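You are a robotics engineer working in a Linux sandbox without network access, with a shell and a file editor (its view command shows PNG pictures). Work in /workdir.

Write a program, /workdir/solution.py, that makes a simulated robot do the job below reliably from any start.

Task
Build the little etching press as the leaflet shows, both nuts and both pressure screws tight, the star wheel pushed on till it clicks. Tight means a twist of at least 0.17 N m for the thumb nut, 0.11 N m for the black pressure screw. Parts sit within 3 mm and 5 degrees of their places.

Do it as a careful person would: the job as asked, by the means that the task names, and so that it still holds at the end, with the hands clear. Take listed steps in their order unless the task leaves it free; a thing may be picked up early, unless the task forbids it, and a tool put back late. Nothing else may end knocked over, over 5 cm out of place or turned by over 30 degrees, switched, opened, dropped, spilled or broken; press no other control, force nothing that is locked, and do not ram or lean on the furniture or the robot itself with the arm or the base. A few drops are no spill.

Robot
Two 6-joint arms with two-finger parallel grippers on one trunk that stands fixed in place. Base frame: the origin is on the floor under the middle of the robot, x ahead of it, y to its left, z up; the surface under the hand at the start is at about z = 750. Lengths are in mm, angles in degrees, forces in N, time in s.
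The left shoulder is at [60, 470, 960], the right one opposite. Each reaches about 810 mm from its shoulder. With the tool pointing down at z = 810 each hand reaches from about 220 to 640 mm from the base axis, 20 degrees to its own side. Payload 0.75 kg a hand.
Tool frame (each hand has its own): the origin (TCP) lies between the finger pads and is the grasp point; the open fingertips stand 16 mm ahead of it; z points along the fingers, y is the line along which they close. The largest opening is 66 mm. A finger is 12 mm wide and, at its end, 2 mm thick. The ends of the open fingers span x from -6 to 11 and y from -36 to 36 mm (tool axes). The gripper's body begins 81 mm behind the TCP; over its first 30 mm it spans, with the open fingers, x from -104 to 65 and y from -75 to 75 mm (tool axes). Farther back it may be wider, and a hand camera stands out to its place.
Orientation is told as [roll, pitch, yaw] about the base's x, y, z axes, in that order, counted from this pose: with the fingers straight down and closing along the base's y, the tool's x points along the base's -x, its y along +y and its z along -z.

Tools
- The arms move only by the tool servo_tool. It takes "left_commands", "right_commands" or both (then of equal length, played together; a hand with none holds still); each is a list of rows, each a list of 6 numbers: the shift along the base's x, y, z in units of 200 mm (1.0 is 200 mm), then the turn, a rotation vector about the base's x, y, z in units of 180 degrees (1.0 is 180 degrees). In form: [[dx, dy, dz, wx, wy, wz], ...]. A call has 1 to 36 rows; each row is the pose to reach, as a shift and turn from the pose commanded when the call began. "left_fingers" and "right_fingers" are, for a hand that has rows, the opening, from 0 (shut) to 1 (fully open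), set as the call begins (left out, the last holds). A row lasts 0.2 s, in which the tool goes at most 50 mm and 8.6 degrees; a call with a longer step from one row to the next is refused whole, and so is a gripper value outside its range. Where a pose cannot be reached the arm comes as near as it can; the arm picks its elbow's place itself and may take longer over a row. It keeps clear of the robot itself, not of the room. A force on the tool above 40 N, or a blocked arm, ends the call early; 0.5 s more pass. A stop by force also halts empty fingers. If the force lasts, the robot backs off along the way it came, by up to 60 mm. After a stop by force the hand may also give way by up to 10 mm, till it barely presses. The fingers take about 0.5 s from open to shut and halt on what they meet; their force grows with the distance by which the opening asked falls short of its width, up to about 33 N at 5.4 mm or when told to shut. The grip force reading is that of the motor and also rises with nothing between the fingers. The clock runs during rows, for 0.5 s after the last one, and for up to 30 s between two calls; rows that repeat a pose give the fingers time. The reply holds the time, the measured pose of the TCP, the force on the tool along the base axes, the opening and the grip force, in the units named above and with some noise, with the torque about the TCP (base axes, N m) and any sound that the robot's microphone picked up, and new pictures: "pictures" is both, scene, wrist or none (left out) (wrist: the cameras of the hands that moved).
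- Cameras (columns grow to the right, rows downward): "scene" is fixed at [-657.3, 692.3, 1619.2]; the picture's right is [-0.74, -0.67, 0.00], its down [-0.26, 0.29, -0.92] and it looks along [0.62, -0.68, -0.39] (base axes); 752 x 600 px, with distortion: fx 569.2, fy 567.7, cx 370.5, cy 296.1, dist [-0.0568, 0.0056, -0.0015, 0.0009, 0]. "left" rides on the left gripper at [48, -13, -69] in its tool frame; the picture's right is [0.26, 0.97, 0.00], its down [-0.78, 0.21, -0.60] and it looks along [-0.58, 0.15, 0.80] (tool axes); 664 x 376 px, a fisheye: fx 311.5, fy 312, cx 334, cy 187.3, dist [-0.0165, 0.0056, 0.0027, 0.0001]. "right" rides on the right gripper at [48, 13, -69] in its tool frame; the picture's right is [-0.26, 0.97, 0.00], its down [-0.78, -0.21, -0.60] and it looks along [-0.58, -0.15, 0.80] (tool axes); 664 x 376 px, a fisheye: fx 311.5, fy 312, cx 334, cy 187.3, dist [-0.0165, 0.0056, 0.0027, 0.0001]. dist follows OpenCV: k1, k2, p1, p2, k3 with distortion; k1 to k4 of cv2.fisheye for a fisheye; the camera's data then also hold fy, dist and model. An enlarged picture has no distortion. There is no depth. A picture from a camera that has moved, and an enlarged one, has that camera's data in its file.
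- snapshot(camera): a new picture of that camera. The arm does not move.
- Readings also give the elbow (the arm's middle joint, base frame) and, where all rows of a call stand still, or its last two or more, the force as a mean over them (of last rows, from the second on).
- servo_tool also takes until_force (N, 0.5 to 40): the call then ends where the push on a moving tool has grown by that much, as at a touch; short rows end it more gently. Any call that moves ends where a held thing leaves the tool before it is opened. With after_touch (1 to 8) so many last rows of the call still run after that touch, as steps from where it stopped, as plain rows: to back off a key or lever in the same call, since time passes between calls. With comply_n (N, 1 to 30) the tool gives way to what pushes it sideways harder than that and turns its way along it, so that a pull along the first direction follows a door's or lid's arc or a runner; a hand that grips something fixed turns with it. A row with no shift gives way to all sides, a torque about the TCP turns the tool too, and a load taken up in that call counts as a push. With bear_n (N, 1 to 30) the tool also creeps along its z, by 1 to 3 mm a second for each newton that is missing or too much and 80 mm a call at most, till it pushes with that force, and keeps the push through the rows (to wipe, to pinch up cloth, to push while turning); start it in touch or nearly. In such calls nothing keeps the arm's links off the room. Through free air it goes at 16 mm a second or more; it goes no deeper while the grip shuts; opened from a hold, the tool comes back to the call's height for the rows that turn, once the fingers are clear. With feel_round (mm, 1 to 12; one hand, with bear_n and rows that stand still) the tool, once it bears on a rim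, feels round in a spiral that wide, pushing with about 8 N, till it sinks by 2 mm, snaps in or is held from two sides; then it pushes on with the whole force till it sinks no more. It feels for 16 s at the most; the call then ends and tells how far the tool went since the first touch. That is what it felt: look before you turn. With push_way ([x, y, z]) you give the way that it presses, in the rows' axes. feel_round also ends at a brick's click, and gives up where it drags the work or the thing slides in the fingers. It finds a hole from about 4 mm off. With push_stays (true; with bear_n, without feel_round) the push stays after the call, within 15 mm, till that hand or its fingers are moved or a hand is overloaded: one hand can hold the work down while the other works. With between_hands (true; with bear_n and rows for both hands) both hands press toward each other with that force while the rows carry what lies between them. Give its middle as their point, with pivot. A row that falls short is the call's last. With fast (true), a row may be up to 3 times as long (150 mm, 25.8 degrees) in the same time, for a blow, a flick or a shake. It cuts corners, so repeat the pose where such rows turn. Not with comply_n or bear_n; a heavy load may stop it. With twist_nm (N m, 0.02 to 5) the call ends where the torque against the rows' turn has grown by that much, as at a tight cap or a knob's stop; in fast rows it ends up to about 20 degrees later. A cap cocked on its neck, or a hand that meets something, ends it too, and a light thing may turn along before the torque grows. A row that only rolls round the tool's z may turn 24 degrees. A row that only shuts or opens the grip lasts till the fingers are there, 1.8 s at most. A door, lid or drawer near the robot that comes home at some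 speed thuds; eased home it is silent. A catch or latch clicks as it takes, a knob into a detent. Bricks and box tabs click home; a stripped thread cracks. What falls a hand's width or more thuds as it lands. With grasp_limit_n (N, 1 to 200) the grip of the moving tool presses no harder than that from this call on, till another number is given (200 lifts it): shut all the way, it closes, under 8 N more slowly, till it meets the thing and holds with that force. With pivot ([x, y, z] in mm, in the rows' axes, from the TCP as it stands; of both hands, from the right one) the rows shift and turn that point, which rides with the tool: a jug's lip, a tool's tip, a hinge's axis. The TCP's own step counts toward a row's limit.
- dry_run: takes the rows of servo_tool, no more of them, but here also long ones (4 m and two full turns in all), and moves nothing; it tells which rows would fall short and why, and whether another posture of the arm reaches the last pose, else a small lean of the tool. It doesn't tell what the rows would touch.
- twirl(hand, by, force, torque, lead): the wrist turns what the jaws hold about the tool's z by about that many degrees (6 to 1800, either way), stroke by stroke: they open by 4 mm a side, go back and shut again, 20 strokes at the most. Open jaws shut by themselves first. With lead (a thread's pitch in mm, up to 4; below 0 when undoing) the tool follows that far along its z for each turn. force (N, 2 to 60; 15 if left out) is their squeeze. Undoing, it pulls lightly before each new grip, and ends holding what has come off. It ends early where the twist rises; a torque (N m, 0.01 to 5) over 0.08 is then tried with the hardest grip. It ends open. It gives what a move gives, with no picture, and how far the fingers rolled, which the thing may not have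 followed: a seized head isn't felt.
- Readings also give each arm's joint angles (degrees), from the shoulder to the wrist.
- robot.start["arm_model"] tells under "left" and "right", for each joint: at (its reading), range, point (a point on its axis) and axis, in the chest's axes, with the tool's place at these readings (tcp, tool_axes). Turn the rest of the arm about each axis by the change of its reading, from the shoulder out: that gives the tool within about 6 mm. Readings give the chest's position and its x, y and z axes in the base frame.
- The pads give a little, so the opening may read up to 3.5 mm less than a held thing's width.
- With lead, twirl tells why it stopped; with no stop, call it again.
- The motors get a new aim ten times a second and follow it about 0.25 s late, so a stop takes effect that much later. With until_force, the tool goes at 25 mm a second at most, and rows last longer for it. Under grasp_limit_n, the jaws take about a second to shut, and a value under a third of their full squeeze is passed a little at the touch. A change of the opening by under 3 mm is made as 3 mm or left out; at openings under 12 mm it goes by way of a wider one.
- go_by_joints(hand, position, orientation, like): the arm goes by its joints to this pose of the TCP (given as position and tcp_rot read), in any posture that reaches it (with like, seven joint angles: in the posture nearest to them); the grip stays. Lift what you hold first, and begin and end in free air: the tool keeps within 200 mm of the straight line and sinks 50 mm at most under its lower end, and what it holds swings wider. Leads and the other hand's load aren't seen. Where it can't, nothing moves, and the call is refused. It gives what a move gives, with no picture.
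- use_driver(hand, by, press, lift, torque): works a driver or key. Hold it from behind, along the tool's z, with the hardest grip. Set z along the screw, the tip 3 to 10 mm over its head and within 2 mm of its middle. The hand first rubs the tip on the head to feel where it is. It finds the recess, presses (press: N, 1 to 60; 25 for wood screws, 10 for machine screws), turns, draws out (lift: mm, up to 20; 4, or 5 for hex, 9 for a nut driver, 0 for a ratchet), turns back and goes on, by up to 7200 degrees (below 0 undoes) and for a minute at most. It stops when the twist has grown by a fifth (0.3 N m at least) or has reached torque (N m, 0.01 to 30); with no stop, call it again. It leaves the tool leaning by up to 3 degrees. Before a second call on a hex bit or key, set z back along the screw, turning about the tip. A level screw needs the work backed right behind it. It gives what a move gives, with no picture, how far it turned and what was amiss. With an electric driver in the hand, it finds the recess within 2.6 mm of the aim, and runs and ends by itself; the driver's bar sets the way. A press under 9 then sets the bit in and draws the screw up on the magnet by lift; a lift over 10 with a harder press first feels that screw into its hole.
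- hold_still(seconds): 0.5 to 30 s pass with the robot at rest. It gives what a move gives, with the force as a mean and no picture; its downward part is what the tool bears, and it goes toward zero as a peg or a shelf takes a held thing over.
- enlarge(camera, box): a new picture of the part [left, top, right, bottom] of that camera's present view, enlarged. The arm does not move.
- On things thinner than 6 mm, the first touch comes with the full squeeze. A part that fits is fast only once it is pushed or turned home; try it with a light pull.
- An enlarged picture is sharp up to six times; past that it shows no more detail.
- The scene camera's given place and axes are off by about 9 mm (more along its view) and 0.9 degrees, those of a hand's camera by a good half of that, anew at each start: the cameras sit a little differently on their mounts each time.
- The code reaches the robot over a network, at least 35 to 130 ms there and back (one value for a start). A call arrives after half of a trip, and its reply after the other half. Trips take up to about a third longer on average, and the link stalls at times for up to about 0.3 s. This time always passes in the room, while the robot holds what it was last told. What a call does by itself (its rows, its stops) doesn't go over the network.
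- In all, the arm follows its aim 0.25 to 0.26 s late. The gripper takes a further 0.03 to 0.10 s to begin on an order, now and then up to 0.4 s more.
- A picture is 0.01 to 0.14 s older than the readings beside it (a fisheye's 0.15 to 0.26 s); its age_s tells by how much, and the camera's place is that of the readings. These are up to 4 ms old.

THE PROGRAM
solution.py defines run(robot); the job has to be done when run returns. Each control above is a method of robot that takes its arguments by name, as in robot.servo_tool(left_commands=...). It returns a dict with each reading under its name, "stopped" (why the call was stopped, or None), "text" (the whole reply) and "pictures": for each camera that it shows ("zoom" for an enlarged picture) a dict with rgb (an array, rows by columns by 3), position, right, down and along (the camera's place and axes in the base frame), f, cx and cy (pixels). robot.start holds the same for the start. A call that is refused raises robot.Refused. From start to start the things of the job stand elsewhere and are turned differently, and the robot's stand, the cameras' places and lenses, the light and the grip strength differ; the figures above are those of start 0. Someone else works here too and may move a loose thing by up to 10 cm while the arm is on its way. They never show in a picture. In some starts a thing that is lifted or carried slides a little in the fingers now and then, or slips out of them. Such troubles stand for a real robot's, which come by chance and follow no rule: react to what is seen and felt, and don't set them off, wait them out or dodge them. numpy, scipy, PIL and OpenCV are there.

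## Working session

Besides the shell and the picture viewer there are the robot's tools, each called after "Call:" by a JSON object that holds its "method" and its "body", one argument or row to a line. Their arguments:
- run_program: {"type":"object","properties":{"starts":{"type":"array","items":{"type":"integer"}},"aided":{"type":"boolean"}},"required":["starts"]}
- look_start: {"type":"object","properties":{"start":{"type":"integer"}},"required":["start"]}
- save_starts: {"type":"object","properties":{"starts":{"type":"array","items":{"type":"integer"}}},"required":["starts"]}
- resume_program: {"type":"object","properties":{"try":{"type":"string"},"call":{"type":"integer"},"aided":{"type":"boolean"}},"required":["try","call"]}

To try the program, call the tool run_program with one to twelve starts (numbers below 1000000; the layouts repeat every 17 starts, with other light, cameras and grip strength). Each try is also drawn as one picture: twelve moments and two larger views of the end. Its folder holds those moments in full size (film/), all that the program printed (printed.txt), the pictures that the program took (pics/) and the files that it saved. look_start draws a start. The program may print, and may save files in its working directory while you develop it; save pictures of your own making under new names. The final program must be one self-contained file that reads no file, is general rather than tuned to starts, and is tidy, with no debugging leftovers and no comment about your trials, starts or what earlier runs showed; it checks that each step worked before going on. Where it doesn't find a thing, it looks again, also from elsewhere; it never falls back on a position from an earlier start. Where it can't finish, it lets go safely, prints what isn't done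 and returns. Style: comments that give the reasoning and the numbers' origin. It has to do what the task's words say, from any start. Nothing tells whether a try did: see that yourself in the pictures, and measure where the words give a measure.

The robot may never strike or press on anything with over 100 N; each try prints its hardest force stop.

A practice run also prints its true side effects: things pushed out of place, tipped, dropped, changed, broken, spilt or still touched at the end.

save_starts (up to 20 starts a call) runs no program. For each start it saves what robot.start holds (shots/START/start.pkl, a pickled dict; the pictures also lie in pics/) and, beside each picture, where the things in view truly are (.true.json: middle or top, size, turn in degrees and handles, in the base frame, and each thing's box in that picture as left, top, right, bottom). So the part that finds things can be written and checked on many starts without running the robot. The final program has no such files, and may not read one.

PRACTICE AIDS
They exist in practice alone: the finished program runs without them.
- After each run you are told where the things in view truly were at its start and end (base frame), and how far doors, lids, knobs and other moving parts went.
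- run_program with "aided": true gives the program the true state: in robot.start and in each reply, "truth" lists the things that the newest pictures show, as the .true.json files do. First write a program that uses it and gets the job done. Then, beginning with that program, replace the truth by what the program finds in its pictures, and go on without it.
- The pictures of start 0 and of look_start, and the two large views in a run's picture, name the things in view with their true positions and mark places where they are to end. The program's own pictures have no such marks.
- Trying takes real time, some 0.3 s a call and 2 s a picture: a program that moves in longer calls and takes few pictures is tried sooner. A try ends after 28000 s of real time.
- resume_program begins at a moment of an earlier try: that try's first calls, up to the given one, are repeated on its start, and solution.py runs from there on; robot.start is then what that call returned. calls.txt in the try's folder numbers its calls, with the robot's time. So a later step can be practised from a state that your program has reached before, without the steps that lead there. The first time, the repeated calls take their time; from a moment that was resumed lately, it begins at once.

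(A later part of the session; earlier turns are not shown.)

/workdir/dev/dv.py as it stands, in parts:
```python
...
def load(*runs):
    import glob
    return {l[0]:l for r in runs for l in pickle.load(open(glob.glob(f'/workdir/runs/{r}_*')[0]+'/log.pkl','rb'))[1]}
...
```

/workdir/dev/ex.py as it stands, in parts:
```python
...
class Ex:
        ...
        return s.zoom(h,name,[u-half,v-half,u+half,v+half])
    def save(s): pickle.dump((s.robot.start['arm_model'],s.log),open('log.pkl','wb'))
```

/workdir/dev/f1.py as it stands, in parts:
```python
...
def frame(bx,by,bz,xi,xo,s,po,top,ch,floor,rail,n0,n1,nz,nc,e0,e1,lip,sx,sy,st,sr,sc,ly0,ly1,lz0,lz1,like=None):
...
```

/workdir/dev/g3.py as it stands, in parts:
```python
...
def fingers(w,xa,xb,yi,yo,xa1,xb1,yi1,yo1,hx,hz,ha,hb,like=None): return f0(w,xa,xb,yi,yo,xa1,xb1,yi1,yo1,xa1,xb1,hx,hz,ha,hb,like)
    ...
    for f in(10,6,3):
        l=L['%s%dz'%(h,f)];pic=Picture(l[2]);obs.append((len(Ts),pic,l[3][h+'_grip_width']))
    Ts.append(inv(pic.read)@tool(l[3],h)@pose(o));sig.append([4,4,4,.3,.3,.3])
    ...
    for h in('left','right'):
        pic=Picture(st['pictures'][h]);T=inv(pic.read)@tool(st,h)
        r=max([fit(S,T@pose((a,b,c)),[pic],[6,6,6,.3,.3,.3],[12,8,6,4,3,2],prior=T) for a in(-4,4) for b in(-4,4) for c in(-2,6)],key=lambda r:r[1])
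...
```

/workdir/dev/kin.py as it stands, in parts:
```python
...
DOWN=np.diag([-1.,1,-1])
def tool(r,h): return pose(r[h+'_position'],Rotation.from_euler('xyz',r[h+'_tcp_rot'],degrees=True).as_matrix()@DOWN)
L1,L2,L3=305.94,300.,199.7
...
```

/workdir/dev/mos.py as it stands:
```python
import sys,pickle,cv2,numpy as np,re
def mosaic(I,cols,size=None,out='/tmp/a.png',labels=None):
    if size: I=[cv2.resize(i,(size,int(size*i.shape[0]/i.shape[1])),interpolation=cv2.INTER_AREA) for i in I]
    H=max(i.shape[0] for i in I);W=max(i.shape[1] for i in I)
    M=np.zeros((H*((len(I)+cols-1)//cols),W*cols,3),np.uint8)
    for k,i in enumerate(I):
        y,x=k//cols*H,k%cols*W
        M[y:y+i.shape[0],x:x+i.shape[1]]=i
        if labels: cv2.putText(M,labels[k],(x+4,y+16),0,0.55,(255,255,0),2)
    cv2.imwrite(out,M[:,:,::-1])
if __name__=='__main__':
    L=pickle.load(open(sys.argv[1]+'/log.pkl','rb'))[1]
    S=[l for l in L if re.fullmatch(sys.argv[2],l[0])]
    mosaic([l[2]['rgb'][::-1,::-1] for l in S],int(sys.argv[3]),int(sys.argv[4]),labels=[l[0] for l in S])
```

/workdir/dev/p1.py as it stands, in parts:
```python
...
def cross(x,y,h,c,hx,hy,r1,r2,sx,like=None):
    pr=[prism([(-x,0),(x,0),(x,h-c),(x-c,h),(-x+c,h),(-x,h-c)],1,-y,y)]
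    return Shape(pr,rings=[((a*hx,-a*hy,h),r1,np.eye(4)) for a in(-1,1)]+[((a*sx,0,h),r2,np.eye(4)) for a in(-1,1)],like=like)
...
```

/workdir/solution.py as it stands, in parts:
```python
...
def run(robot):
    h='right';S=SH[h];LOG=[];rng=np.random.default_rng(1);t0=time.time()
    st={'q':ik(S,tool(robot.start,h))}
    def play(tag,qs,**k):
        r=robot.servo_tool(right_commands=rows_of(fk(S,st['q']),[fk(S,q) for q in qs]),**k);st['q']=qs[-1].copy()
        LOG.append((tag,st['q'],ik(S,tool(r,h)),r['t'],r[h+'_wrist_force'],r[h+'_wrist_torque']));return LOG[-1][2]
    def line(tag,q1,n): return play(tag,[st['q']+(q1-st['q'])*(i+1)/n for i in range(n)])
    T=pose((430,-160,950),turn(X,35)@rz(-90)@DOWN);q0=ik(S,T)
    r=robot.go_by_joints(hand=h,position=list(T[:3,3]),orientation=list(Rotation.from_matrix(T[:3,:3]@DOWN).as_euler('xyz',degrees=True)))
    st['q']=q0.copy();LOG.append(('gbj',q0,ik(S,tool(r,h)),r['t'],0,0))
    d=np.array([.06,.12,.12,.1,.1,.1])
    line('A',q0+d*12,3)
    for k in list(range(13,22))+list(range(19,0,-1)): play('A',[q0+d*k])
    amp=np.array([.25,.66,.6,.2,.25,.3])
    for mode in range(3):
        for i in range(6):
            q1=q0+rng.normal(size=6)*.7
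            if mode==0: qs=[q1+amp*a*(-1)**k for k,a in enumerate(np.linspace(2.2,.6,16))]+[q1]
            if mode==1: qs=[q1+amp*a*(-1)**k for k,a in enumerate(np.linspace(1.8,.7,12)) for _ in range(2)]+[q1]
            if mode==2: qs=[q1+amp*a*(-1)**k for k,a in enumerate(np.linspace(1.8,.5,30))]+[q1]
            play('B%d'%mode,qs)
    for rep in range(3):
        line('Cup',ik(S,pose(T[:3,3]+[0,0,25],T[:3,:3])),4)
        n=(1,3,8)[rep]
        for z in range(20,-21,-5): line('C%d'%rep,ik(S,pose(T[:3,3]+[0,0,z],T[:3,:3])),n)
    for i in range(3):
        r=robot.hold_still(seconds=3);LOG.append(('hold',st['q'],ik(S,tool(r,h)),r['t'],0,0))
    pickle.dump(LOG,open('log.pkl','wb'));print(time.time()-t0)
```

View /tmp/a.png

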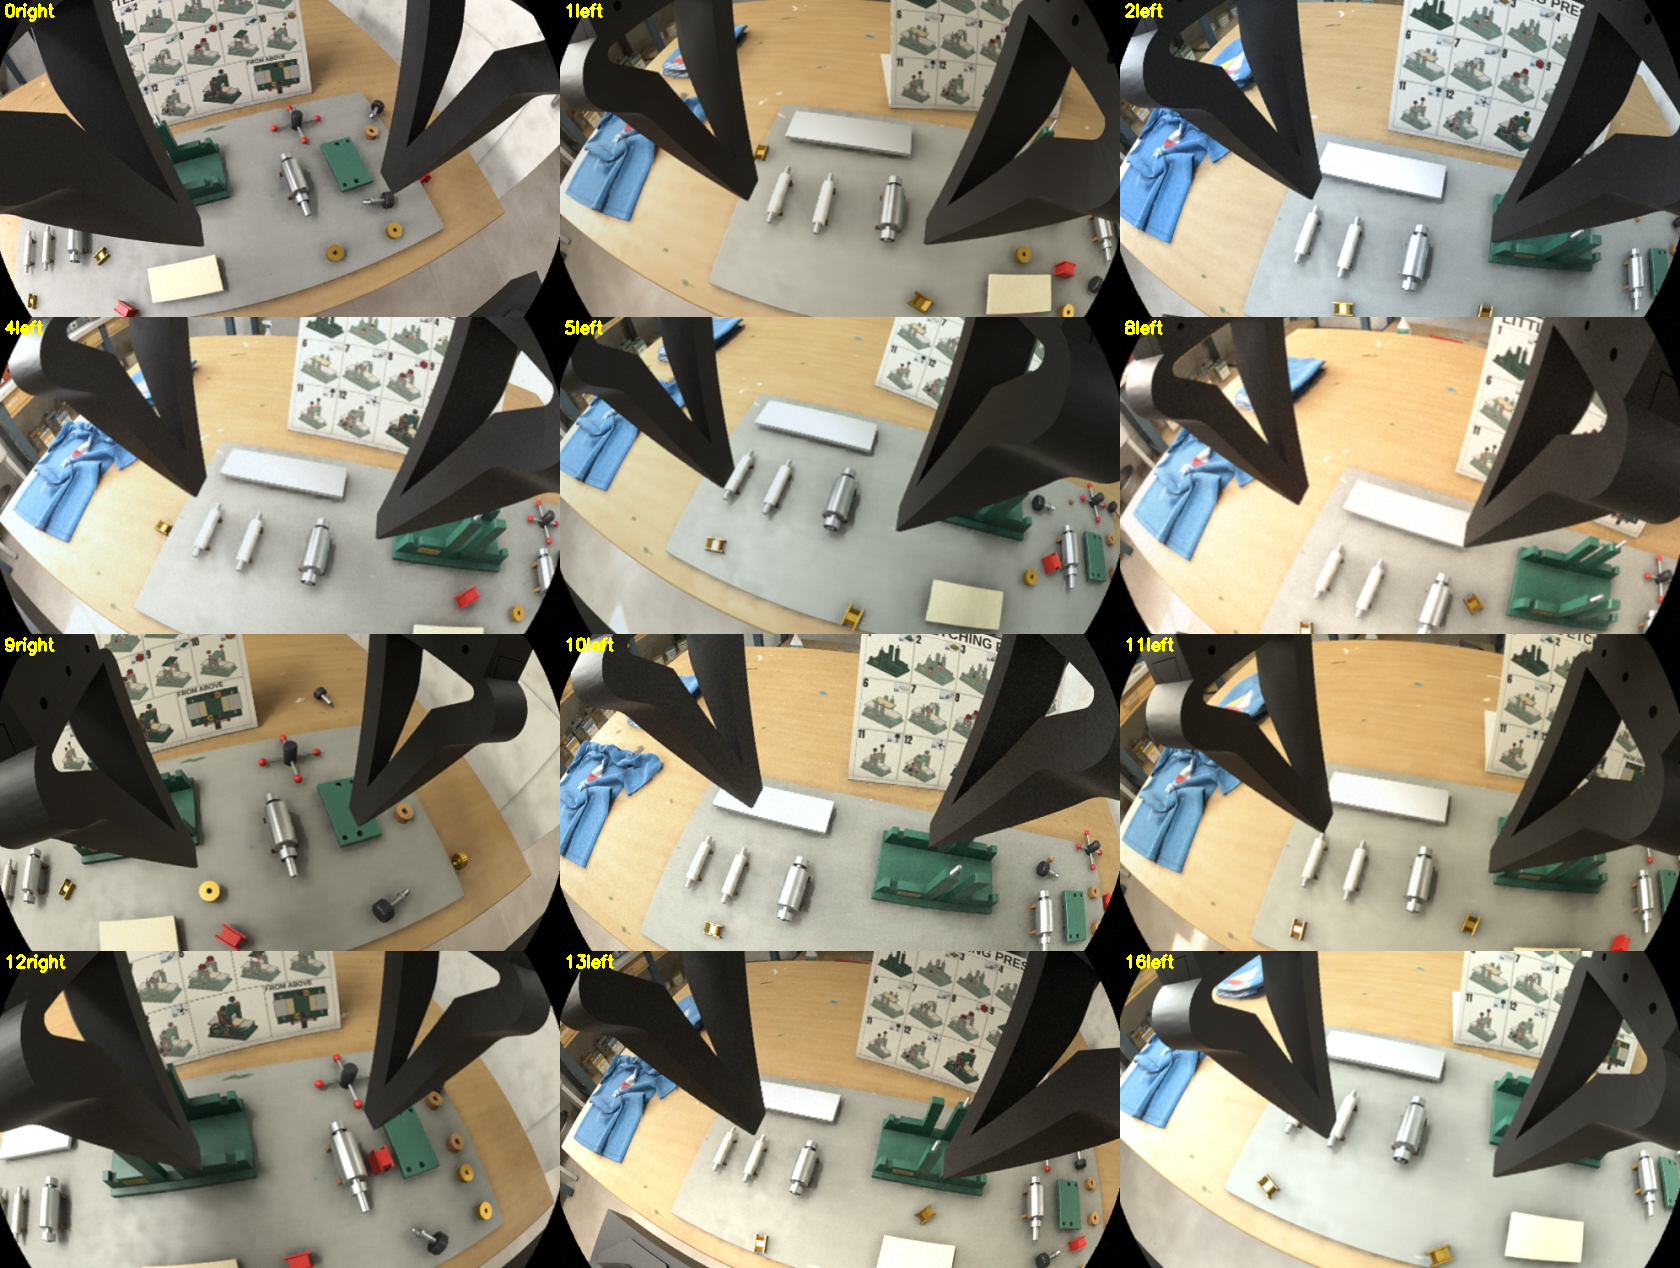

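```bash
mkdir -p /workdir/src && cd /workdir/src && cat > 10_geometry.py <<'E'
import numpy as np
import cv2
from scipy.ndimage import gaussian_filter1d
from scipy.spatial import ConvexHull
from scipy.spatial.transform import Rotation

cv2.setNumThreads(1)

# ---------------------------------------------------------------------------------------------
# Poses are 4 x 4 matrices, in mm and degrees; most helpers also take stacks of them.
# ---------------------------------------------------------------------------------------------
X, Y, Z = np.eye(3)
SAME = np.eye(4)


def length(v):
    return np.linalg.norm(v, axis=-1)


def unit(v):
    v = np.asarray(v, float)
    return v / np.maximum(length(v), 1e-12)[..., None]


def pose(p=(0, 0, 0), R=np.eye(3)):
    p, R = np.asarray(p, float), np.asarray(R, float)
    T = np.zeros(np.broadcast_shapes(p.shape[:-1], R.shape[:-2]) + (4, 4))
    T[..., :3, :3], T[..., :3, 3], T[..., 3, 3] = R, p, 1
    return T


def turn(axis, degrees):
    K = np.cross(np.eye(3), unit(axis)[..., None, :])
    a = np.radians(degrees)[..., None, None]
    return pose(R=np.eye(3) + np.sin(a) * K + (1 - np.cos(a)) * K @ K)


def inv(T):
    R = np.swapaxes(T[..., :3, :3], -1, -2)
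    return pose(-(R @ T[..., :3, 3:])[..., 0], R)


def at(T, P):
    """The points P, given in the axes of T."""
    P = np.asarray(P, float)
    if P.ndim == 1:
        return T[..., :3, :3] @ P + T[..., :3, 3]
    return P @ np.swapaxes(T[..., :3, :3], -1, -2) + T[..., None, :3, 3]


def step(x):
    """The pose of six numbers: a shift and a rotation vector."""
    x = np.asarray(x, float)
    return pose(x[..., :3]) @ turn(x[..., 3:], length(x[..., 3:]))


def as_step(T):
    w = Rotation.from_matrix(T[..., :3, :3].reshape(-1, 3, 3)).as_rotvec(degrees=True)
    return np.concatenate([T[..., :3, 3], w.reshape(T.shape[:-2] + (3,))], -1)


def angle(a, b):
    return np.degrees(np.arccos(np.clip((unit(a) * unit(b)).sum(-1), -1, 1)))


def between(a, b, pitch):
    """Points from a to b, both included, at most pitch apart."""
    a, b = np.asarray(a, float), np.asarray(b, float)
    return np.linspace(a, b, int(length(b - a) / pitch) + 2)


# ---------------------------------------------------------------------------------------------
# Solid models, built of convex pieces.
# ---------------------------------------------------------------------------------------------
def loft(bottom, top):
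    """The corners and edges of the solid between two outlines."""
    n = len(bottom)
    edges = [e for i in range(n) for e in ((i, (i + 1) % n), (n + i, n + (i + 1) % n), (i, n + i))]
    return np.vstack([bottom, top]).astype(float), edges


def prism(outline, axis, lo, hi):
    outline = np.array(outline, float)
    return loft(np.insert(outline, axis, lo, 1), np.insert(outline, axis, hi, 1))


def box(x0, x1, y0, y1, z0, z1):
    return prism([(x0, y0), (x1, y0), (x1, y1), (x0, y1)], 2, z0, z1)


def lathe(profile, T=SAME):
    """The cones of a turned part from its (z, radius) profile."""
    return [(T, *a, *b) for a, b in zip(profile, profile[1:]) if b[0] > a[0]]


def circle(centre, r, n, T=SAME):
    a = np.arange(n) * 2 * np.pi / n
    out = np.c_[np.cos(a), np.sin(a), 0 * a]
    return at(T, centre + r * out), np.cross(Z, out) @ T[:3, :3].T


class Shape:
    """A solid that can tell what it hides and which of its edges an eye sees."""
    SKEW = np.array([.36, .48, .8])     # any direction that no edge has

    def __init__(self, prisms=(), cones=(), balls=(), rings=(), lines=(), pitch=1.0):
        self.cones, self.balls, self.pitch = cones, balls, pitch
        self.bodies = [V for V, _ in prisms]
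        self.bodies += [np.vstack([circle(z0 * Z, r0, 16, T)[0], circle(z1 * Z, r1, 16, T)[0]])
                        for T, z0, r0, z1, r1 in cones]
        self.bodies += [np.vstack([circle(c + r * np.sin(a) * Z, r * np.cos(a), 8)[0]
                                   for a in (-1.2, -.45, .45, 1.2)]) for c, r in balls]
        self.corners = np.vstack(self.bodies)
        self.middle = (self.corners.min(0) + self.corners.max(0)) / 2
        self.radius = length(self.corners - self.middle).max()
        planes = [np.unique(ConvexHull(V).equations.round(6), axis=0) for V in self.bodies]
        self.planes = np.vstack(planes).astype(np.float32)
        self.first = np.cumsum([0] + [len(p) for p in planes[:-1]])

        pieces = [self.line(V[i], V[j]) for V, edges in prisms for i, j in edges]
        if pieces:
            # Where two pieces meet flush, half or all of a small ring round the seam is solid: no edge.
            P, D = map(np.vstack, zip(*pieces))
            u = unit(np.cross(D, self.SKEW))
            solid = sum(self.holds(P + .15 * (np.cos(a) * u + np.sin(a) * np.cross(D, u))).astype(int)
                        for a in np.arange(24) * np.pi / 12 + .05)
            keep = (np.abs(solid - 12) > 1) & (solid < 23)
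            pieces = [(P[keep], D[keep])]
        pieces += [self.line(*np.array(ends, float)) for ends in lines]
        rims = {(id(T), z, r): (z * Z, r, T) for T, z0, r0, z1, r1 in cones for z, r in ((z0, r0), (z1, r1))}
        for centre, r, T in list(rims.values()) + [(np.array(c, float), r, SAME) for c, r in rings]:
            pieces.append(circle(centre, r, max(int(2 * np.pi * r / pitch), 12), T))
        self.P, self.D = map(np.vstack, zip(*pieces))
        self.sketches = {}

    def line(self, a, b):
        n = max(int(round(length(b - a) / self.pitch)), 1)
        return a + np.outer((np.arange(n) + .5) / n, b - a), np.tile(unit(b - a), (n, 1))

    def holds(self, P, grow=0.):
        heights = P.astype(np.float32) @ self.planes[:, :3].T + self.planes[:, 3]
        return (np.maximum.reduceat(heights, self.first, axis=1) < grow).any(1)

    def hides(self, P, eye, grow=-.08):
        """Which lines of sight from the eye to the points P pass through the solid."""
        normals, offsets = self.planes[:, :3], self.planes[:, 3] - np.float32(grow)
        s, e = P.astype(np.float32) @ normals.T + offsets, normals @ eye.astype(np.float32) + offsets
        with np.errstate(divide='ignore', invalid='ignore'):
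            t = s / (s - e)
        enter = np.maximum.reduceat(np.where(s > 0, np.where(e > 0, 2, t), 0), self.first, axis=1)
        leave = np.minimum.reduceat(np.where((s <= 0) & (e > 0), t, 1), self.first, axis=1)
        return (enter < leave).any(1)

    def edges(self, eye):
        """Points and directions of the edges and outlines that the eye sees."""
        pieces = [(self.P, self.D)]
        for T, z0, r0, z1, r1 in self.cones:
            e = at(inv(T), eye)
            c = (r0 + (r1 - r0) / (z1 - z0) * (e[2] - z0)) / max(np.hypot(e[0], e[1]), 1e-6)
            if abs(c) < .98:
                for a in np.arctan2(e[1], e[0]) + np.arccos(c) * np.array([1, -1]):
                    out = np.array([np.cos(a), np.sin(a), 0])
                    pieces.append(self.line(*at(T, [r0 * out + z0 * Z, r1 * out + z1 * Z])))
        for c, r in self.balls:
            w, k = unit(eye - c), r / length(eye - c)
            u = unit(np.cross(w, self.SKEW))
            pieces.append(circle(r * k * Z, r * np.sqrt(1 - k * k), 24, pose(c, np.c_[u, np.cross(w, u), w])))
        P, D = map(np.vstack, zip(*pieces))
        seen = ~self.hides(P, eye)
        return P[seen], D[seen]

    def sketch(self, eye):
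        """Some 70 of those edge points, kept for directions about 12 degrees apart: for quick searches."""
        key = tuple(np.round(unit(eye - self.middle) * 5).astype(int))
        if key not in self.sketches:
            P, D = self.edges(self.middle + 250 * unit(np.array(key) + .1))
            pick = np.linspace(0, len(P) - 1, 70).astype(int)
            self.sketches[key] = P[pick], D[pick]
        return self.sketches[key]
E
cat > 20_pictures.py <<'E'


# ---------------------------------------------------------------------------------------------
# Pictures, and fitting a model's edges to them.
# ---------------------------------------------------------------------------------------------
class Picture:
    """A hand camera's picture. Whoever takes it adds q (the joints) and camera (its pose)."""

    def __init__(self, data):
        self.rgb = np.asarray(data['rgb'])
        self.size = np.array(self.rgb.shape[1::-1])
        self.f = np.array([data['f'], data.get('fy', data['f'])])
        self.centre = np.array([data['cx'], data['cy']]) - .5       # pixel middles lie at halves
        self.bend = np.r_[data['dist'][3::-1], 1] if data.get('model') == 'fisheye' else None
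        U, _, Vt = np.linalg.svd(np.c_[data['right'], data['down'], data['along']])
        self.told = pose(data['position'], U @ Vt)
        self.q = self.camera = self.fingers = None
        self.kept = {}

    def project(self, P):
        """Pixels of points given in the camera's axes."""
        if self.bend is None:
            return self.centre + self.f * P[..., :2] / np.maximum(P[..., 2:], 1e-3)
        r = np.maximum(length(P[..., :2]), 1e-9)
        a = np.minimum(np.arctan2(r, P[..., 2]), 1.5)
        return self.centre + self.f * P[..., :2] * (a * np.polyval(self.bend, a * a) / r)[..., None]

    def rays(self, uv):
        m = (np.asarray(uv, float) - self.centre) / self.f
        if self.bend is None:
            return unit(np.concatenate([m, np.ones_like(m[..., :1])], -1))
        a = d = np.maximum(length(m), 1e-9)[..., None]
        for _ in range(6):
            a = d / np.polyval(self.bend, a * a)
        return np.concatenate([m / d * np.sin(a), np.cos(a)], -1)

    def pixels(self, P):
        return self.project(at(inv(self.camera), P))

    def on_plane(self, uv, z):
        """Where the pixels' rays meet the level z."""
        eye, rays = self.camera[:3, 3], self.rays(uv) @ self.camera[:3, :3].T
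        return eye + rays * ((z - eye[2]) / np.minimum(rays[..., 2], -.05))[..., None]

    def shows(self, uv, margin=4):
        """Which pixels lie in the picture and are not behind the hand's own fingers."""
        inside = (uv > margin).all(-1) & (uv < self.size - 1 - margin).all(-1)
        if self.fingers is None:
            return inside
        return inside & ~self.sample(self.fingers, uv)

    def sample(self, layer, uv):
        u, v = np.moveaxis(np.clip(uv + .5, 0, self.size - 1).astype(int), -1, 0)
        return layer[v, u]

    def blurred(self, scale):
        if scale not in self.kept:
            self.kept[scale] = cv2.GaussianBlur(self.rgb.astype(np.float32), (0, 0), .6 * scale)
        return self.kept[scale]

    def colour(self, name):
        """A mask of the pixels of that colour. The bounds are wide, as each camera has its own cast."""
        if name not in self.kept:
            hue, saturation, value = cv2.split(cv2.cvtColor(self.blurred(1) / 255, cv2.COLOR_RGB2HSV))
            bright = np.percentile(value[::4, ::4], 80)
            lit = value > .12 * bright
            mask = {'green': lambda: (abs(hue - 150) < 40) & (saturation > .2) & lit,
                    'red': lambda: (abs(hue - 182) > 164) & (saturation > .45) & lit,
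                    'brass': lambda: (abs(hue - 43) < 21) & (saturation > .55) & lit,
                    'wood': lambda: (abs(hue - 30) < 12) & (saturation > .35) & lit,
                    'black': lambda: (value < .5 * bright) & ((saturation < .3) | ~lit),
                    'pale': lambda: (saturation < .35) & lit}[name]()
            self.kept[name] = mask if self.fingers is None else mask & ~self.fingers
        return self.kept[name]

    def edge_maps(self, scale):
        """For eight directions, how clear an edge of that direction lies within a pixel; the picture
        is shrunk by scale. Edges across the direction count against it, so that clutter scores low."""
        if ('edges', scale) not in self.kept:
            small = cv2.resize(self.rgb, None, fx=1 / scale, fy=1 / scale, interpolation=cv2.INTER_AREA)
            small = cv2.GaussianBlur(small.astype(np.float32), (0, 0), .6)
            gx, gy = (cv2.Sobel(small, -1, *order, scale=1 / 8) for order in ((1, 0), (0, 1)))
            xx, yy, xy = (gx * gx).sum(2), (gy * gy).sum(2), (gx * gy).sum(2)
            contrast = (xx + yy) / (small.mean(2) + 25) ** 2
            strength = contrast / (contrast + .05 ** 2)
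            twice = np.arctan2(2 * xy, xx - yy)
            if self.fingers is not None:
                strength *= cv2.resize(self.fingers.astype(np.uint8), small.shape[1::-1]) == 0
            maps = np.array([cv2.dilate(strength * np.maximum(np.cos(twice - k * np.pi / 4), 0) ** 3,
                                        np.ones((3, 3))) for k in range(8)])
            self.kept['edges', scale] = (maps - .3 * np.roll(maps, 4, 0)).astype(np.float16)
        return self.kept['edges', scale]

    def edges_across(self, uv, normal, reach):
        """Where the picture has edges along each normal within reach pixels, and how clear (0 to 1)."""
        scale = max(1, int(reach / 8))
        n = int(np.ceil(reach / scale)) + 3
        d, along = np.arange(-n, n + 1) * scale, normal[:, ::-1] * [1, -1]
        profile = 0
        for t in (-3, -1.5, 0, 1.5, 3):
            m = (uv[:, None] + t * scale ** .5 * along[:, None] + d[:, None] * normal[:, None]).astype(np.float32)
            profile += cv2.remap(self.blurred(scale), m[..., 0], m[..., 1], cv2.INTER_LINEAR,
                                 borderMode=cv2.BORDER_REPLICATE) / 5
        slope = length(gaussian_filter1d(profile, .8, axis=1, order=1))
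        a, b, c = slope[:, 2:-4], slope[:, 3:-3], slope[:, 4:-2]
        peak = (b > a) & (b >= c)
        where = d[3:-3] + scale * np.where(peak, .5 * (a - c) / np.minimum(a - 2 * b + c, -1e-9), 0)
        contrast = (b / (profile[:, 3:-3].mean(2) + 25)) ** 2
        return where, np.where(peak, contrast / (contrast + .03 ** 2), 0)


def seen_edges(shape, T, picture, blockers=()):
    """The model's edge points that the picture should show, their pixels and the edges' normals there."""
    Tc = inv(picture.camera) @ T
    P, D = shape.edges(inv(Tc)[:3, 3])
    uv = picture.project(at(Tc, P))
    along = picture.project(at(Tc, P + D)) - uv
    seen = picture.shows(uv) & (length(along) > .25 * picture.f[0] / length(at(Tc, P)))
    for other, place in blockers:
        if seen.any():
            seen[seen] = ~other.hides(at(inv(place) @ T, P[seen]), at(inv(place), picture.camera[:3, 3]))
    return P[seen], uv[seen], unit(along[seen])[:, ::-1] * [1, -1]


class Fit:
    """The pose T near the given one at which the model's edges lie on those of the pictures.

    doubt holds the standard deviations of the given pose, in the model's axes. The search begins
    `span` mm to both sides of each edge and narrows to 3 pixels. score is the mean clearness of the
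    edges found within about a pixel: over 0.5 for the right thing, about 0.25 for anything else."""

    def __init__(self, shape, T, pictures, doubt, span, blockers=(), expected=None):
        self.T, self.score, self.count = T, 0, 0
        expected = T if expected is None else expected
        self.weight = prior = np.diag(1 / np.square(np.array(doubt, float)))
        picture = pictures[-1]
        reach = min(span * picture.f[0] / length(at(T, shape.middle) - picture.camera[:3, 3]), 48)
        for reach in np.geomspace(max(reach, 4), 3, int(np.log(max(reach, 4) / 3) / .4) + 2):
            rows = []
            for picture in pictures:
                P, uv, normal = seen_edges(shape, self.T, picture, blockers)
                if len(P):
                    moved = picture.project(at(inv(picture.camera) @ self.T @ step(np.eye(6) * .01), P))
                    rows.append((((moved - uv) * normal).sum(2).T / .01, *picture.edges_across(uv, normal, reach)))
            if not rows:
                self.score = self.count = 0
                return
            J, where, clear = map(np.concatenate, zip(*rows))
            off, x, i = as_step(inv(expected) @ self.T), np.zeros(6), np.arange(len(J))
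            for spread in reach * np.array([.7, .6, .5, .42, .35, .3, .3]):
                pull = clear * np.exp(-.5 * ((where - (J @ x)[:, None]) / spread) ** 2)
                best = pull.argmax(1)
                weighted = J.T * pull[i, best] / (2 * spread) ** 2
                self.weight = prior + weighted @ J
                x = np.linalg.solve(self.weight, weighted @ where[i, best] - prior @ off)
            self.T = self.T @ step(x)
            self.score = (clear * np.exp(-.5 * ((where - (J @ x)[:, None]) / 1.2) ** 2)).max(1).mean()
            self.count = len(J)


def slide(shape, poses, picture, within):
    """Slides the sketch of each pose over the picture by up to `within` mm. Gives the best score
    for each pose and the pixel at which the model's middle then lies."""
    Tc = inv(picture.camera) @ poses
    middle = at(Tc, shape.middle)
    per_mm = picture.f[0] / np.median(length(middle))
    scale = max(1, int(round(shape.radius * per_mm / 24)))
    maps = picture.edge_maps(scale)
    P, D = map(np.array, zip(*[shape.sketch(eye) for eye in inv(Tc)[:, :3, 3]]))
    uv = picture.project(at(Tc, P))
    along = picture.project(at(Tc, P + D)) - uv
    direction = np.round(np.arctan2(-along[..., 0], along[..., 1]) * 8 / np.pi).astype(int) % 8
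    n = int(within * per_mm / scale / 2) + 1
    shifts = 2 * (np.indices((2 * n + 1, 2 * n + 1)).reshape(2, -1).T - n)
    spots = np.round((uv + .5) / scale - .5).astype(np.int32)
    scores, best = [], []
    for k, (u, v) in zip(direction, np.swapaxes(spots, 1, 2)):
        score = maps[k, np.clip(v + shifts[:, 1:], 0, maps.shape[1] - 1),
                     np.clip(u + shifts[:, :1], 0, maps.shape[2] - 1)].mean(1, dtype=np.float32)
        scores.append(score.max())
        best.append(shifts[score.argmax()])
    return np.array(scores), picture.project(middle) + scale * np.array(best)
E
cat > 30_models.py <<'E'


# ---------------------------------------------------------------------------------------------
# The press and the hand. All sizes were measured by fitting these models to close-up pictures.
# The world's axes are those of the press frame: the origin lies under its middle on the work
# board, x runs along the rollers away from the nameplate, y along the bed, z up.
# ---------------------------------------------------------------------------------------------
CHEEK, NOTCH, STUD = 39, 72, 21     # x of the cheeks' middles; y of the guides' notches, of the studs


def frame_shape():
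    half_cheek = [[(10.4, 8), (29, 8), (29, 105), (12.4, 105), (10.4, 103)],        # post
                  [(29, 8), (67.7, 8), (67.7, 38.3), (66, 40), (29, 40)],           # rail
                  [(67.7, 8), (76.3, 8), (76.3, 31), (67.7, 31)],                   # under the notch
                  [(76.3, 8), (92, 8), (86, 40), (78, 40), (76.3, 38.3)]]           # end
    prisms, studs = [box(-55, 55, -95, 95, 0, 8)], []
    for x in (-CHEEK, CHEEK):
        prisms += [box(x - 6, x + 6, -10.4, 10.4, 8, 12)]
        prisms += [prism(np.array(o) * [side, 1], 0, x - 6, x + 6) for o in half_cheek for side in (-1, 1)]
        studs += lathe([(105, 3), (125, 3), (126, 2)], pose((x, -STUD * np.sign(x), 0)))
    plate = [(-45.1, 32, 17.3), (-45.1, 64, 17.3), (-45.1, 64, 29.4), (-45.1, 32, 29.4)]
    return Shape(prisms, studs, lines=list(zip(plate, np.roll(plate, 1, 0))), pitch=2.5)


FRAME = frame_shape()

# A finger's cross sections (z, x from, x to, y from, y to), y counted from half the opening.
FINGER = [(16, -2.5, 8, 0, 1.5), (-20, -15.5, 15, 3.5, 17.6), (-42, -27, 27, 5.5, 27), (-68, -22, 22, 0, 27)]
# The rest of the hand as boxes: the fingers' rail, the camera, the housing opposite, the wrist.
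HAND = [(-24, 24, -75, 75, -95, -66), (24, 64, -30, 30, -90, -58), (-104, -24, -24, 24, -130, -81),
        (-40, 40, -40, 40, -230, -95)]


def finger_pieces(opening):
    pieces = []
    for side in (-1, 1):
        rings = [[(x, side * (opening / 2 + y), z) for x, y in ((x0, y0), (x1, y0), (x1, y1), (x0, y1))]
                 for z, x0, x1, y0, y1 in FINGER]
        pieces += [loft(a, b) for a, b in zip(rings, rings[1:])]
    return pieces


def outline(pieces, pitch):
    return np.vstack([between(V[i], V[j], pitch) for V, edges in pieces for i, j in edges])


HAND_POINTS = outline([box(*b) for b in HAND], 18)
E
cat > 40_arm.py <<'E'


# ---------------------------------------------------------------------------------------------
# One arm. Joint angles q: shoulder azimuth, upper arm from the upright, elbow bend, forearm roll,
# wrist bend, tool roll. Link lengths and ranges follow from robot.start["arm_model"].
# ---------------------------------------------------------------------------------------------
UPPER_ARM, FOREARM, TOOL = 305.94, 300., 199.7
OPEN = 66.
DOWN = turn(Y, 180)                 # the tool at roll, pitch and yaw 0
# Some degrees inside the joints' ranges, and 10 degrees off the stretched elbow and straight wrist.
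LOWEST = np.array([-120, -45, 10, -160, 12, -168])
HIGHEST = np.array([120, 77, 152, 160, 120, 168])
# Friction holds each joint this far short of its aim; weight draws it this far per N m.
PLAY = np.array([.22, .68, .48, .14, .28, .36])
SAG = np.array([0, .17, .18, .8, .35, 0])
# How far the arm may differ from what the motors tell: its foot (6), each joint's zero (6) and the
# camera's mount (6). The foot's values also take up the first, rough sight of the frame.
ARM_DOUBT = np.array([40, 40, 20, 1, 1, 8, .01, 3, 3, 5, 4, 4, 5, 5, 5, .6, .6, .6])


def links(q):
    """The poses of the six links, counted from the shoulder."""
    T, poses = SAME, []
    for j, (axis, reach) in enumerate(((Z, 0), (Y, 0), (Y, UPPER_ARM), (Z, FOREARM), (Y, 0), (Z, 0))):
        T = T @ pose(reach * Z) @ turn(axis, q[..., j])
        poses.append(T)
    return poses


def forward(q):
    return links(q)[-1] @ pose(TOOL * Z)


def inverse(T):
    """Joint angles with the elbow up; where T is too far, the elbow comes out straight."""
    wrist = T[..., :3, 3] - TOOL * T[..., :3, 2]
    far = length(wrist)
    bend = np.arccos(np.clip((far ** 2 - UPPER_ARM ** 2 - FOREARM ** 2) / (2 * UPPER_ARM * FOREARM), -1, 1))
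    lean = np.arccos(wrist[..., 2] / far) - np.arctan2(FOREARM * np.sin(bend), UPPER_ARM + FOREARM * np.cos(bend))
    q = np.degrees([np.arctan2(wrist[..., 1], wrist[..., 0]), lean, bend])
    M = turn(Y, -q[1] - q[2]) @ turn(Z, -q[0]) @ T
    rest = [np.arctan2(M[..., 1, 2], M[..., 0, 2]), np.arccos(np.clip(M[..., 2, 2], -1, 1)),
            np.arctan2(M[..., 2, 1], -M[..., 2, 0])]
    return np.stack([*q, *np.degrees(rest)], -1)


def sag(q):
    """Degrees by which the links' weight draws each joint; the masses (kg) are rough estimates."""
    L = links(q)
    masses = [(1, .8, .7 * UPPER_ARM), (2, .4, .35 * FOREARM), (3, .4, -.15 * FOREARM), (5, .67, 92)]
    torque = np.zeros(np.shape(q))
    for j, axis in enumerate((2, 1, 1, 2, 1, 2)):
        for link, mass, out in masses:
            if link >= j:
                lever = at(L[link], out * Z) - L[j][..., :3, 3]
                torque[..., j] += (np.cross(lever, -.00981 * mass * Z) * L[j][..., :3, axis]).sum(-1)
    return SAG * torque


def reachable(q):
    return ((q > LOWEST) & (q < HIGHEST)).all(-1)


class Trouble(Exception):
    """A step did not go as planned."""


class Arm:
    """Turns true tool poses into commands and readings into true poses.

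    The motors' readings are off by several degrees, but in a steady way: a fixed error of the arm's
    foot, of each joint's zero and of the camera's mount. These are solved from sights of the frame."""

    def __init__(self, robot, name):
        self.robot, self.name = robot, name
        start = robot.start
        self.shoulder = pose(np.add(start['arm_model'][name]['point'][1], np.round(start['chest position'])))
        self.read(start)
        self.lens = Picture(start['pictures'][name])
        self.told_mount = inv(self.told) @ self.lens.told
        self.told_foot = pose(-750 * Z) @ self.shoulder     # until the frame is found
        self.sights = []
        self.errors, self.doubt = np.zeros(18), np.diag(ARM_DOUBT ** 2)
        self.aim = None                 # the commanded pose, where it is known
        self.bias, self.side = np.zeros(6), np.zeros(6)
        self.opening, self.held = OPEN, None

    def read(self, reply):
        self.reply = reply
        rot = Rotation.from_euler('xyz', reply[self.name + '_tcp_rot'], degrees=True).as_matrix()
        self.told = pose(reply[self.name + '_position'], rot) @ DOWN
        self.q = inverse(inv(self.shoulder) @ self.told)
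        self.width = reply[self.name + '_grip_width']

    # ----- true poses
    def tool(self, q=None, errors=None):
        e = self.errors if errors is None else errors
        return self.told_foot @ step(e[..., :6]) @ forward((self.q if q is None else q) + e[..., 6:12])

    def mount(self, errors=None):
        return self.told_mount @ step((self.errors if errors is None else errors)[..., 12:])

    def camera(self, q=None, errors=None):
        return self.tool(q, errors) @ self.mount(errors)

    def joints(self, T):
        q = inverse(inv(self.told_foot @ step(self.errors[:6])) @ T)
        return np.where(q[..., 2:3] > 1, q - self.errors[6:12], 0)      # 0 is never reachable

    def camera_slopes(self, q):
        """How the frame's pose in the camera's axes changes with each error, for a stack of postures."""
        nudged = self.camera(q[:, None], self.errors + .01 * np.eye(18))
        return np.swapaxes(as_step(nudged @ inv(self.camera(q))[:, None]), 1, 2) / .01

    def calibrate(self, picture, fit):
        """Takes one more sight of the frame into the estimate of the arm's errors."""
        floor = np.diag(np.square([.1, .1, .1, .03, .03, .03]))        # the readings' rounding
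        self.sights.append((picture.q, inv(fit.T) @ picture.camera, np.linalg.inv(np.linalg.inv(fit.weight) + floor)))
        q, cameras, weights = map(np.array, zip(*self.sights))
        prior = np.diag(ARM_DOUBT ** -2.)
        for round_ in range(8):
            miss, J = as_step(cameras @ inv(self.camera(q))), self.camera_slopes(q)
            odd = np.einsum('ni,nij,nj->n', miss, weights, miss) * (round_ > 2)
            W = weights / (1 + odd / 30)[:, None, None]                # a false sight counts little
            self.doubt = np.linalg.inv(prior + np.einsum('nia,nij,njb->ab', J, W, J))
            self.errors = self.errors + self.doubt @ (np.einsum('nia,nij,nj->a', J, W, miss) - prior @ self.errors)

    # ----- pictures
    def picture(self, data, mask_fingers=True):
        picture = Picture(data)
        picture.q = inverse(inv(self.shoulder) @ picture.told @ inv(self.told_mount))
        picture.camera = self.camera(picture.q)
        if mask_fingers:
            mask = np.zeros(picture.rgb.shape[:2], np.uint8)
            for piece in finger_pieces(self.width):
                P = at(inv(self.mount()), outline([piece], 5))
                uv = picture.project(P[P[:, 2] > 5])
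                cv2.fillConvexPoly(mask, cv2.convexHull(np.clip(uv, -9000, 9000).astype(np.int32)), 1)
            rim = 2 * int(picture.f[0] / 110) + 1       # about 0.7 mm more at the fingertips
            picture.fingers = cv2.dilate(mask, np.ones((rim, rim))) > 0
        return picture

    def snapshot(self):
        return self.picture(self.robot.snapshot(camera=self.name)['pictures'][self.name])

    def zoom(self, middle, radius, mask_fingers=True):
        """An enlarged picture of the ball round that point."""
        P = at(inv(self.camera()), middle)
        half = np.clip(self.lens.f[0] * radius / length(P), 32, self.lens.size[1] / 2 - 1)
        uv = np.clip(self.lens.project(P), half, self.lens.size - half)
        reply = self.robot.enlarge(camera=self.name, box=[int(v) for v in (*(uv - half), *(uv + half))])
        return self.picture(reply['pictures']['zoom'], mask_fingers)

    # ----- moving
    def anchor(self):
        """Rows count from the commanded pose, which no reply tells; this makes it known. Free air only."""
        T = self.shoulder @ forward(self.q - sag(self.q))
        rot = Rotation.from_matrix((T @ DOWN)[:3, :3]).as_euler('xyz', degrees=True)
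        self.read(self.robot.go_by_joints(hand=self.name, position=T[:3, 3].tolist(), orientation=rot.tolist()))
        self.aim, self.anchored = T, True
        self.bias, self.side = np.zeros(6), np.zeros(6)

    def aims(self, path):
        """The commands that take the joints along the path: each leads its joint by the play."""
        here, side, sides = self.q, self.side, []
        for q in path:
            moves = abs(q - here) > .04
            here, side = np.where(moves, q, here), np.where(moves, np.sign(q - here), side)
            sides.append(side)
        return self.shoulder @ forward(path - sag(path) + self.bias + PLAY * np.array(sides)), side

    def rows(self, aims):
        turns = as_step(aims @ inv(self.aim))[:, 3:]
        return np.c_[(aims[:, :3, 3] - self.aim[:3, 3]) / 200, turns / 180].round(6).tolist()

    def send(self, aims, **options):
        self.read(self.robot.servo_tool(**{self.name + '_commands': self.rows(aims)}, **options))
        self.aim = aims[-1]
        if self.reply['stopped']:
            self.aim, self.anchored = self.shoulder @ forward(self.q - sag(self.q)), False
            self.bias, self.side = np.zeros(6), np.zeros(6)
            raise Trouble(f"the {self.name} arm was stopped: {self.reply['stopped']}")

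    def follow(self, path, learn=0., **options):
        """Goes along a path of joint angles, one row each. In free air, that share of what the joints
        miss at its end is added to their aims from then on."""
        aims, self.side = self.aims(np.asarray(path))
        rows = []
        for a, b in zip([self.aim, *aims], aims):       # taking up the play can make a row too long
            d = as_step(inv(a) @ b)
            n = int(max(length(d[:3]) / 49, length(d[3:]) / 8.5)) + 1
            rows += [a @ step(d * k / n) for k in range(1, n + 1)]
        for first in range(0, len(rows), 36):
            self.send(np.array(rows[first:first + 36]), **options)
        self.bias = self.bias + learn * np.clip(path[-1] - self.q, -1.5, 1.5)

    def paced(self, way, pace=42.):
        """Rows along a list of postures, at pace mm or 8 degrees a row, easing in and out."""
        dense = np.vstack([between(a, b, 1.5) for a, b in zip(way, way[1:])])
        d = as_step(inv(forward(dense[:-1])) @ forward(dense[1:]))
        time = np.r_[0, np.cumsum(np.maximum(length(d[:, :3]) / pace, length(d[:, 3:]) / 8) + 1e-9)]
        n = int(time[-1] + 2.2)
        speeds = np.minimum(1, np.minimum(np.arange(n) + 1, np.arange(n, 0, -1) - .5) / 2)
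        ticks = np.cumsum(speeds) / speeds.sum() * time[-1]
        return np.stack([np.interp(ticks, time, column) for column in dense.T], 1)

    def set_fingers(self, opening, **options):
        self.opening = opening
        self.send(self.aim[None], **{self.name + '_fingers': float(np.clip(opening / OPEN, 0, 1))}, **options)
E
cat > ../dev/build.py <<'E'
import sys,glob,re
final='final' in sys.argv
src=''.join(open(f).read() for f in sorted(glob.glob('/workdir/src/[0-9]*.py')))
if final: src=''.join(l for l in src.splitlines(True) if '# DEV' not in l)
open('/workdir/dev/lib.py','w').write(src)
extra=[a for a in sys.argv[1:] if a.endswith('.py')]
if extra: src+='\n'+open(extra[0]).read()
if 'lib' not in sys.argv: open('/workdir/solution.py','w').write(src)
E
cd ../dev; python build.py lib; cat > t1.py <<'E'
import pickle,time
from lib import *
from mos import mosaic
np.set_printoptions(precision=2,suppress=True,linewidth=200)
class R: start=pickle.load(open('../shots/7/start.pkl','rb'))
J,LOG=pickle.load(open('../runs/010_start7/log.pkl','rb'));D=pickle.load(open('k2.pkl','rb'))
out=[]
for h in('left','right'):
    a=Arm(R,h);a.told_foot=pose((-455,0,-760))@a.shoulder;print(a.shoulder[:3,3],a.q,sag(a.q))
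    t=time.time()
    for (n,hh,z,r),d in zip(LOG,D):
        if hh!=h or d[4]<.55: continue
        p=a.picture(z,False);pred=p.camera@d[3]
        f=Fit(FRAME,pred,[p],[10,10,10,3,3,3],2)
        a.calibrate(p,f);print(n,'%.2f'%f.score,f.count,as_step(f.T)) if len(a.sights)<12 else 0
    print(time.time()-t,a.errors,np.sqrt(np.diag(a.doubt)))
    p=a.picture(R.start['pictures'][h]);im=p.rgb.copy();im[cv2.morphologyEx(p.fingers.astype(np.uint8),cv2.MORPH_GRADIENT,np.ones((2,2)))>0]=(255,0,255)
    for uv in seen_edges(FRAME,SAME,p)[1]: cv2.circle(im,tuple(uv.round().astype(int)),0,(255,255,0))
    out.append(cv2.resize(im[::-1,::-1],None,fx=1.3,fy=1.3))
    p=a.picture([l for l in LOG if l[1]==h][2][2]);im=p.rgb.copy();im[cv2.morphologyEx(p.fingers.astype(np.uint8),cv2.MORPH_GRADIENT,np.ones((2,2)))>0]=(255,0,255)
    out.append(cv2.resize(im[::-1,::-1],(488,488)))
    pickle.dump(a.errors,open(f'err7{h}.pkl','wb'))
mosaic(out,2)
E
python t1.py
```

```text
[ 60. 470. 960.] [-42.07  24.48  69.47  -0.07  87.33 -41.86] [ 0.    1.    0.61  0.   -0.   -0.  ]
left1 0.72 1440 [  5.69  17.39 -10.88   6.9   -4.37  -4.85]
left2 0.78 939 [ 3.74  5.01 -2.58  0.43  0.02 -0.24]
left3 0.64 1480 [ 2.23 -0.91  1.3  -0.21 -0.38  0.05]
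left4 0.73 1017 [-1.2   0.92 -1.59  0.42 -0.02  0.14]
left5 0.77 1191 [-0.1   0.1   0.22  0.13  0.01 -0.05]
left6 0.82 1049 [ 0.7   0.34  0.41  0.11 -0.09 -0.29]
left7 0.75 1390 [ 0.15  0.25  0.1  -0.02 -0.05  0.15]
left8 0.79 1381 [ 0.31  0.36  0.36 -0.06  0.    0.17]
left9 0.72 1393 [-0.32  0.38  0.19  0.01  0.04  0.03]
left10 0.85 917 [ 0.48  0.44 -0.29  0.31 -0.19 -0.04]
left11 0.73 1391 [-0.18  0.1   0.26 -0.04  0.08  0.05]
1.0792913436889648 [-4.14  4.99 -5.02 -0.6  -0.13  2.75  0.   -0.14  0.3  -7.79 -1.33 -0.48  3.06 -0.04  1.8   0.2  -0.01 -0.06] [0.17 0.15 0.22 0.03 0.02 0.02 0.01 0.03 0.02 0.01 0.01 0.59 0.5  0.09 0.09 0.01 0.35 0.47]
[  60. -470.  960.] [50.46 19.64 67.58  0.03 93.84 50.26] [ 0.    0.92  0.61 -0.   -0.    0.  ]
right1 0.66 1252 [-12.26  -2.98   1.61  -0.07   1.76   2.35]
right3 0.77 1394 [ 7.39  5.46  4.37  0.23 -1.09 -0.28]
right4 0.59 1015 [ 0.09 -0.14 -0.15 -0.08 -0.11 -0.05]
right5 0.82 1245 [-0.36  0.06  0.37  0.02  0.07  0.01]
right6 0.78 1371 [ 0.51 -0.66 -0.    0.02 -0.14  0.02]
right7 0.82 1102 [-0.09 -0.09 -0.35  0.02 -0.01  0.06]
right8 0.60 1325 [ 0.05  0.67  0.03  0.03 -0.   -0.01]
right9 0.74 1328 [-0.16 -0.18 -0.27 -0.09 -0.04 -0.07]
right11 0.83 865 [-0.69 -0.53 -0.62 -0.26  0.15 -0.04]
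right12 0.76 983 [ 0.18  0.37  0.6   0.1   0.01 -0.02]
right13 0.81 1021 [ 0.29  0.04 -0.   -0.05 -0.05 -0.01]
0.9698188304901123 [-3.3   1.61 -4.91 -0.02  0.14  0.16  0.   -0.22 -0.03 -0.82 -0.76  2.37 -1.78  1.63 -1.14  0.04 -0.38 -0.19] [0.17 0.13 0.23 0.03 0.03 0.02 0.01 0.05 0.03 0.01 0.02 0.59 0.5  0.09 0.1  0.01 0.35 0.47]
```

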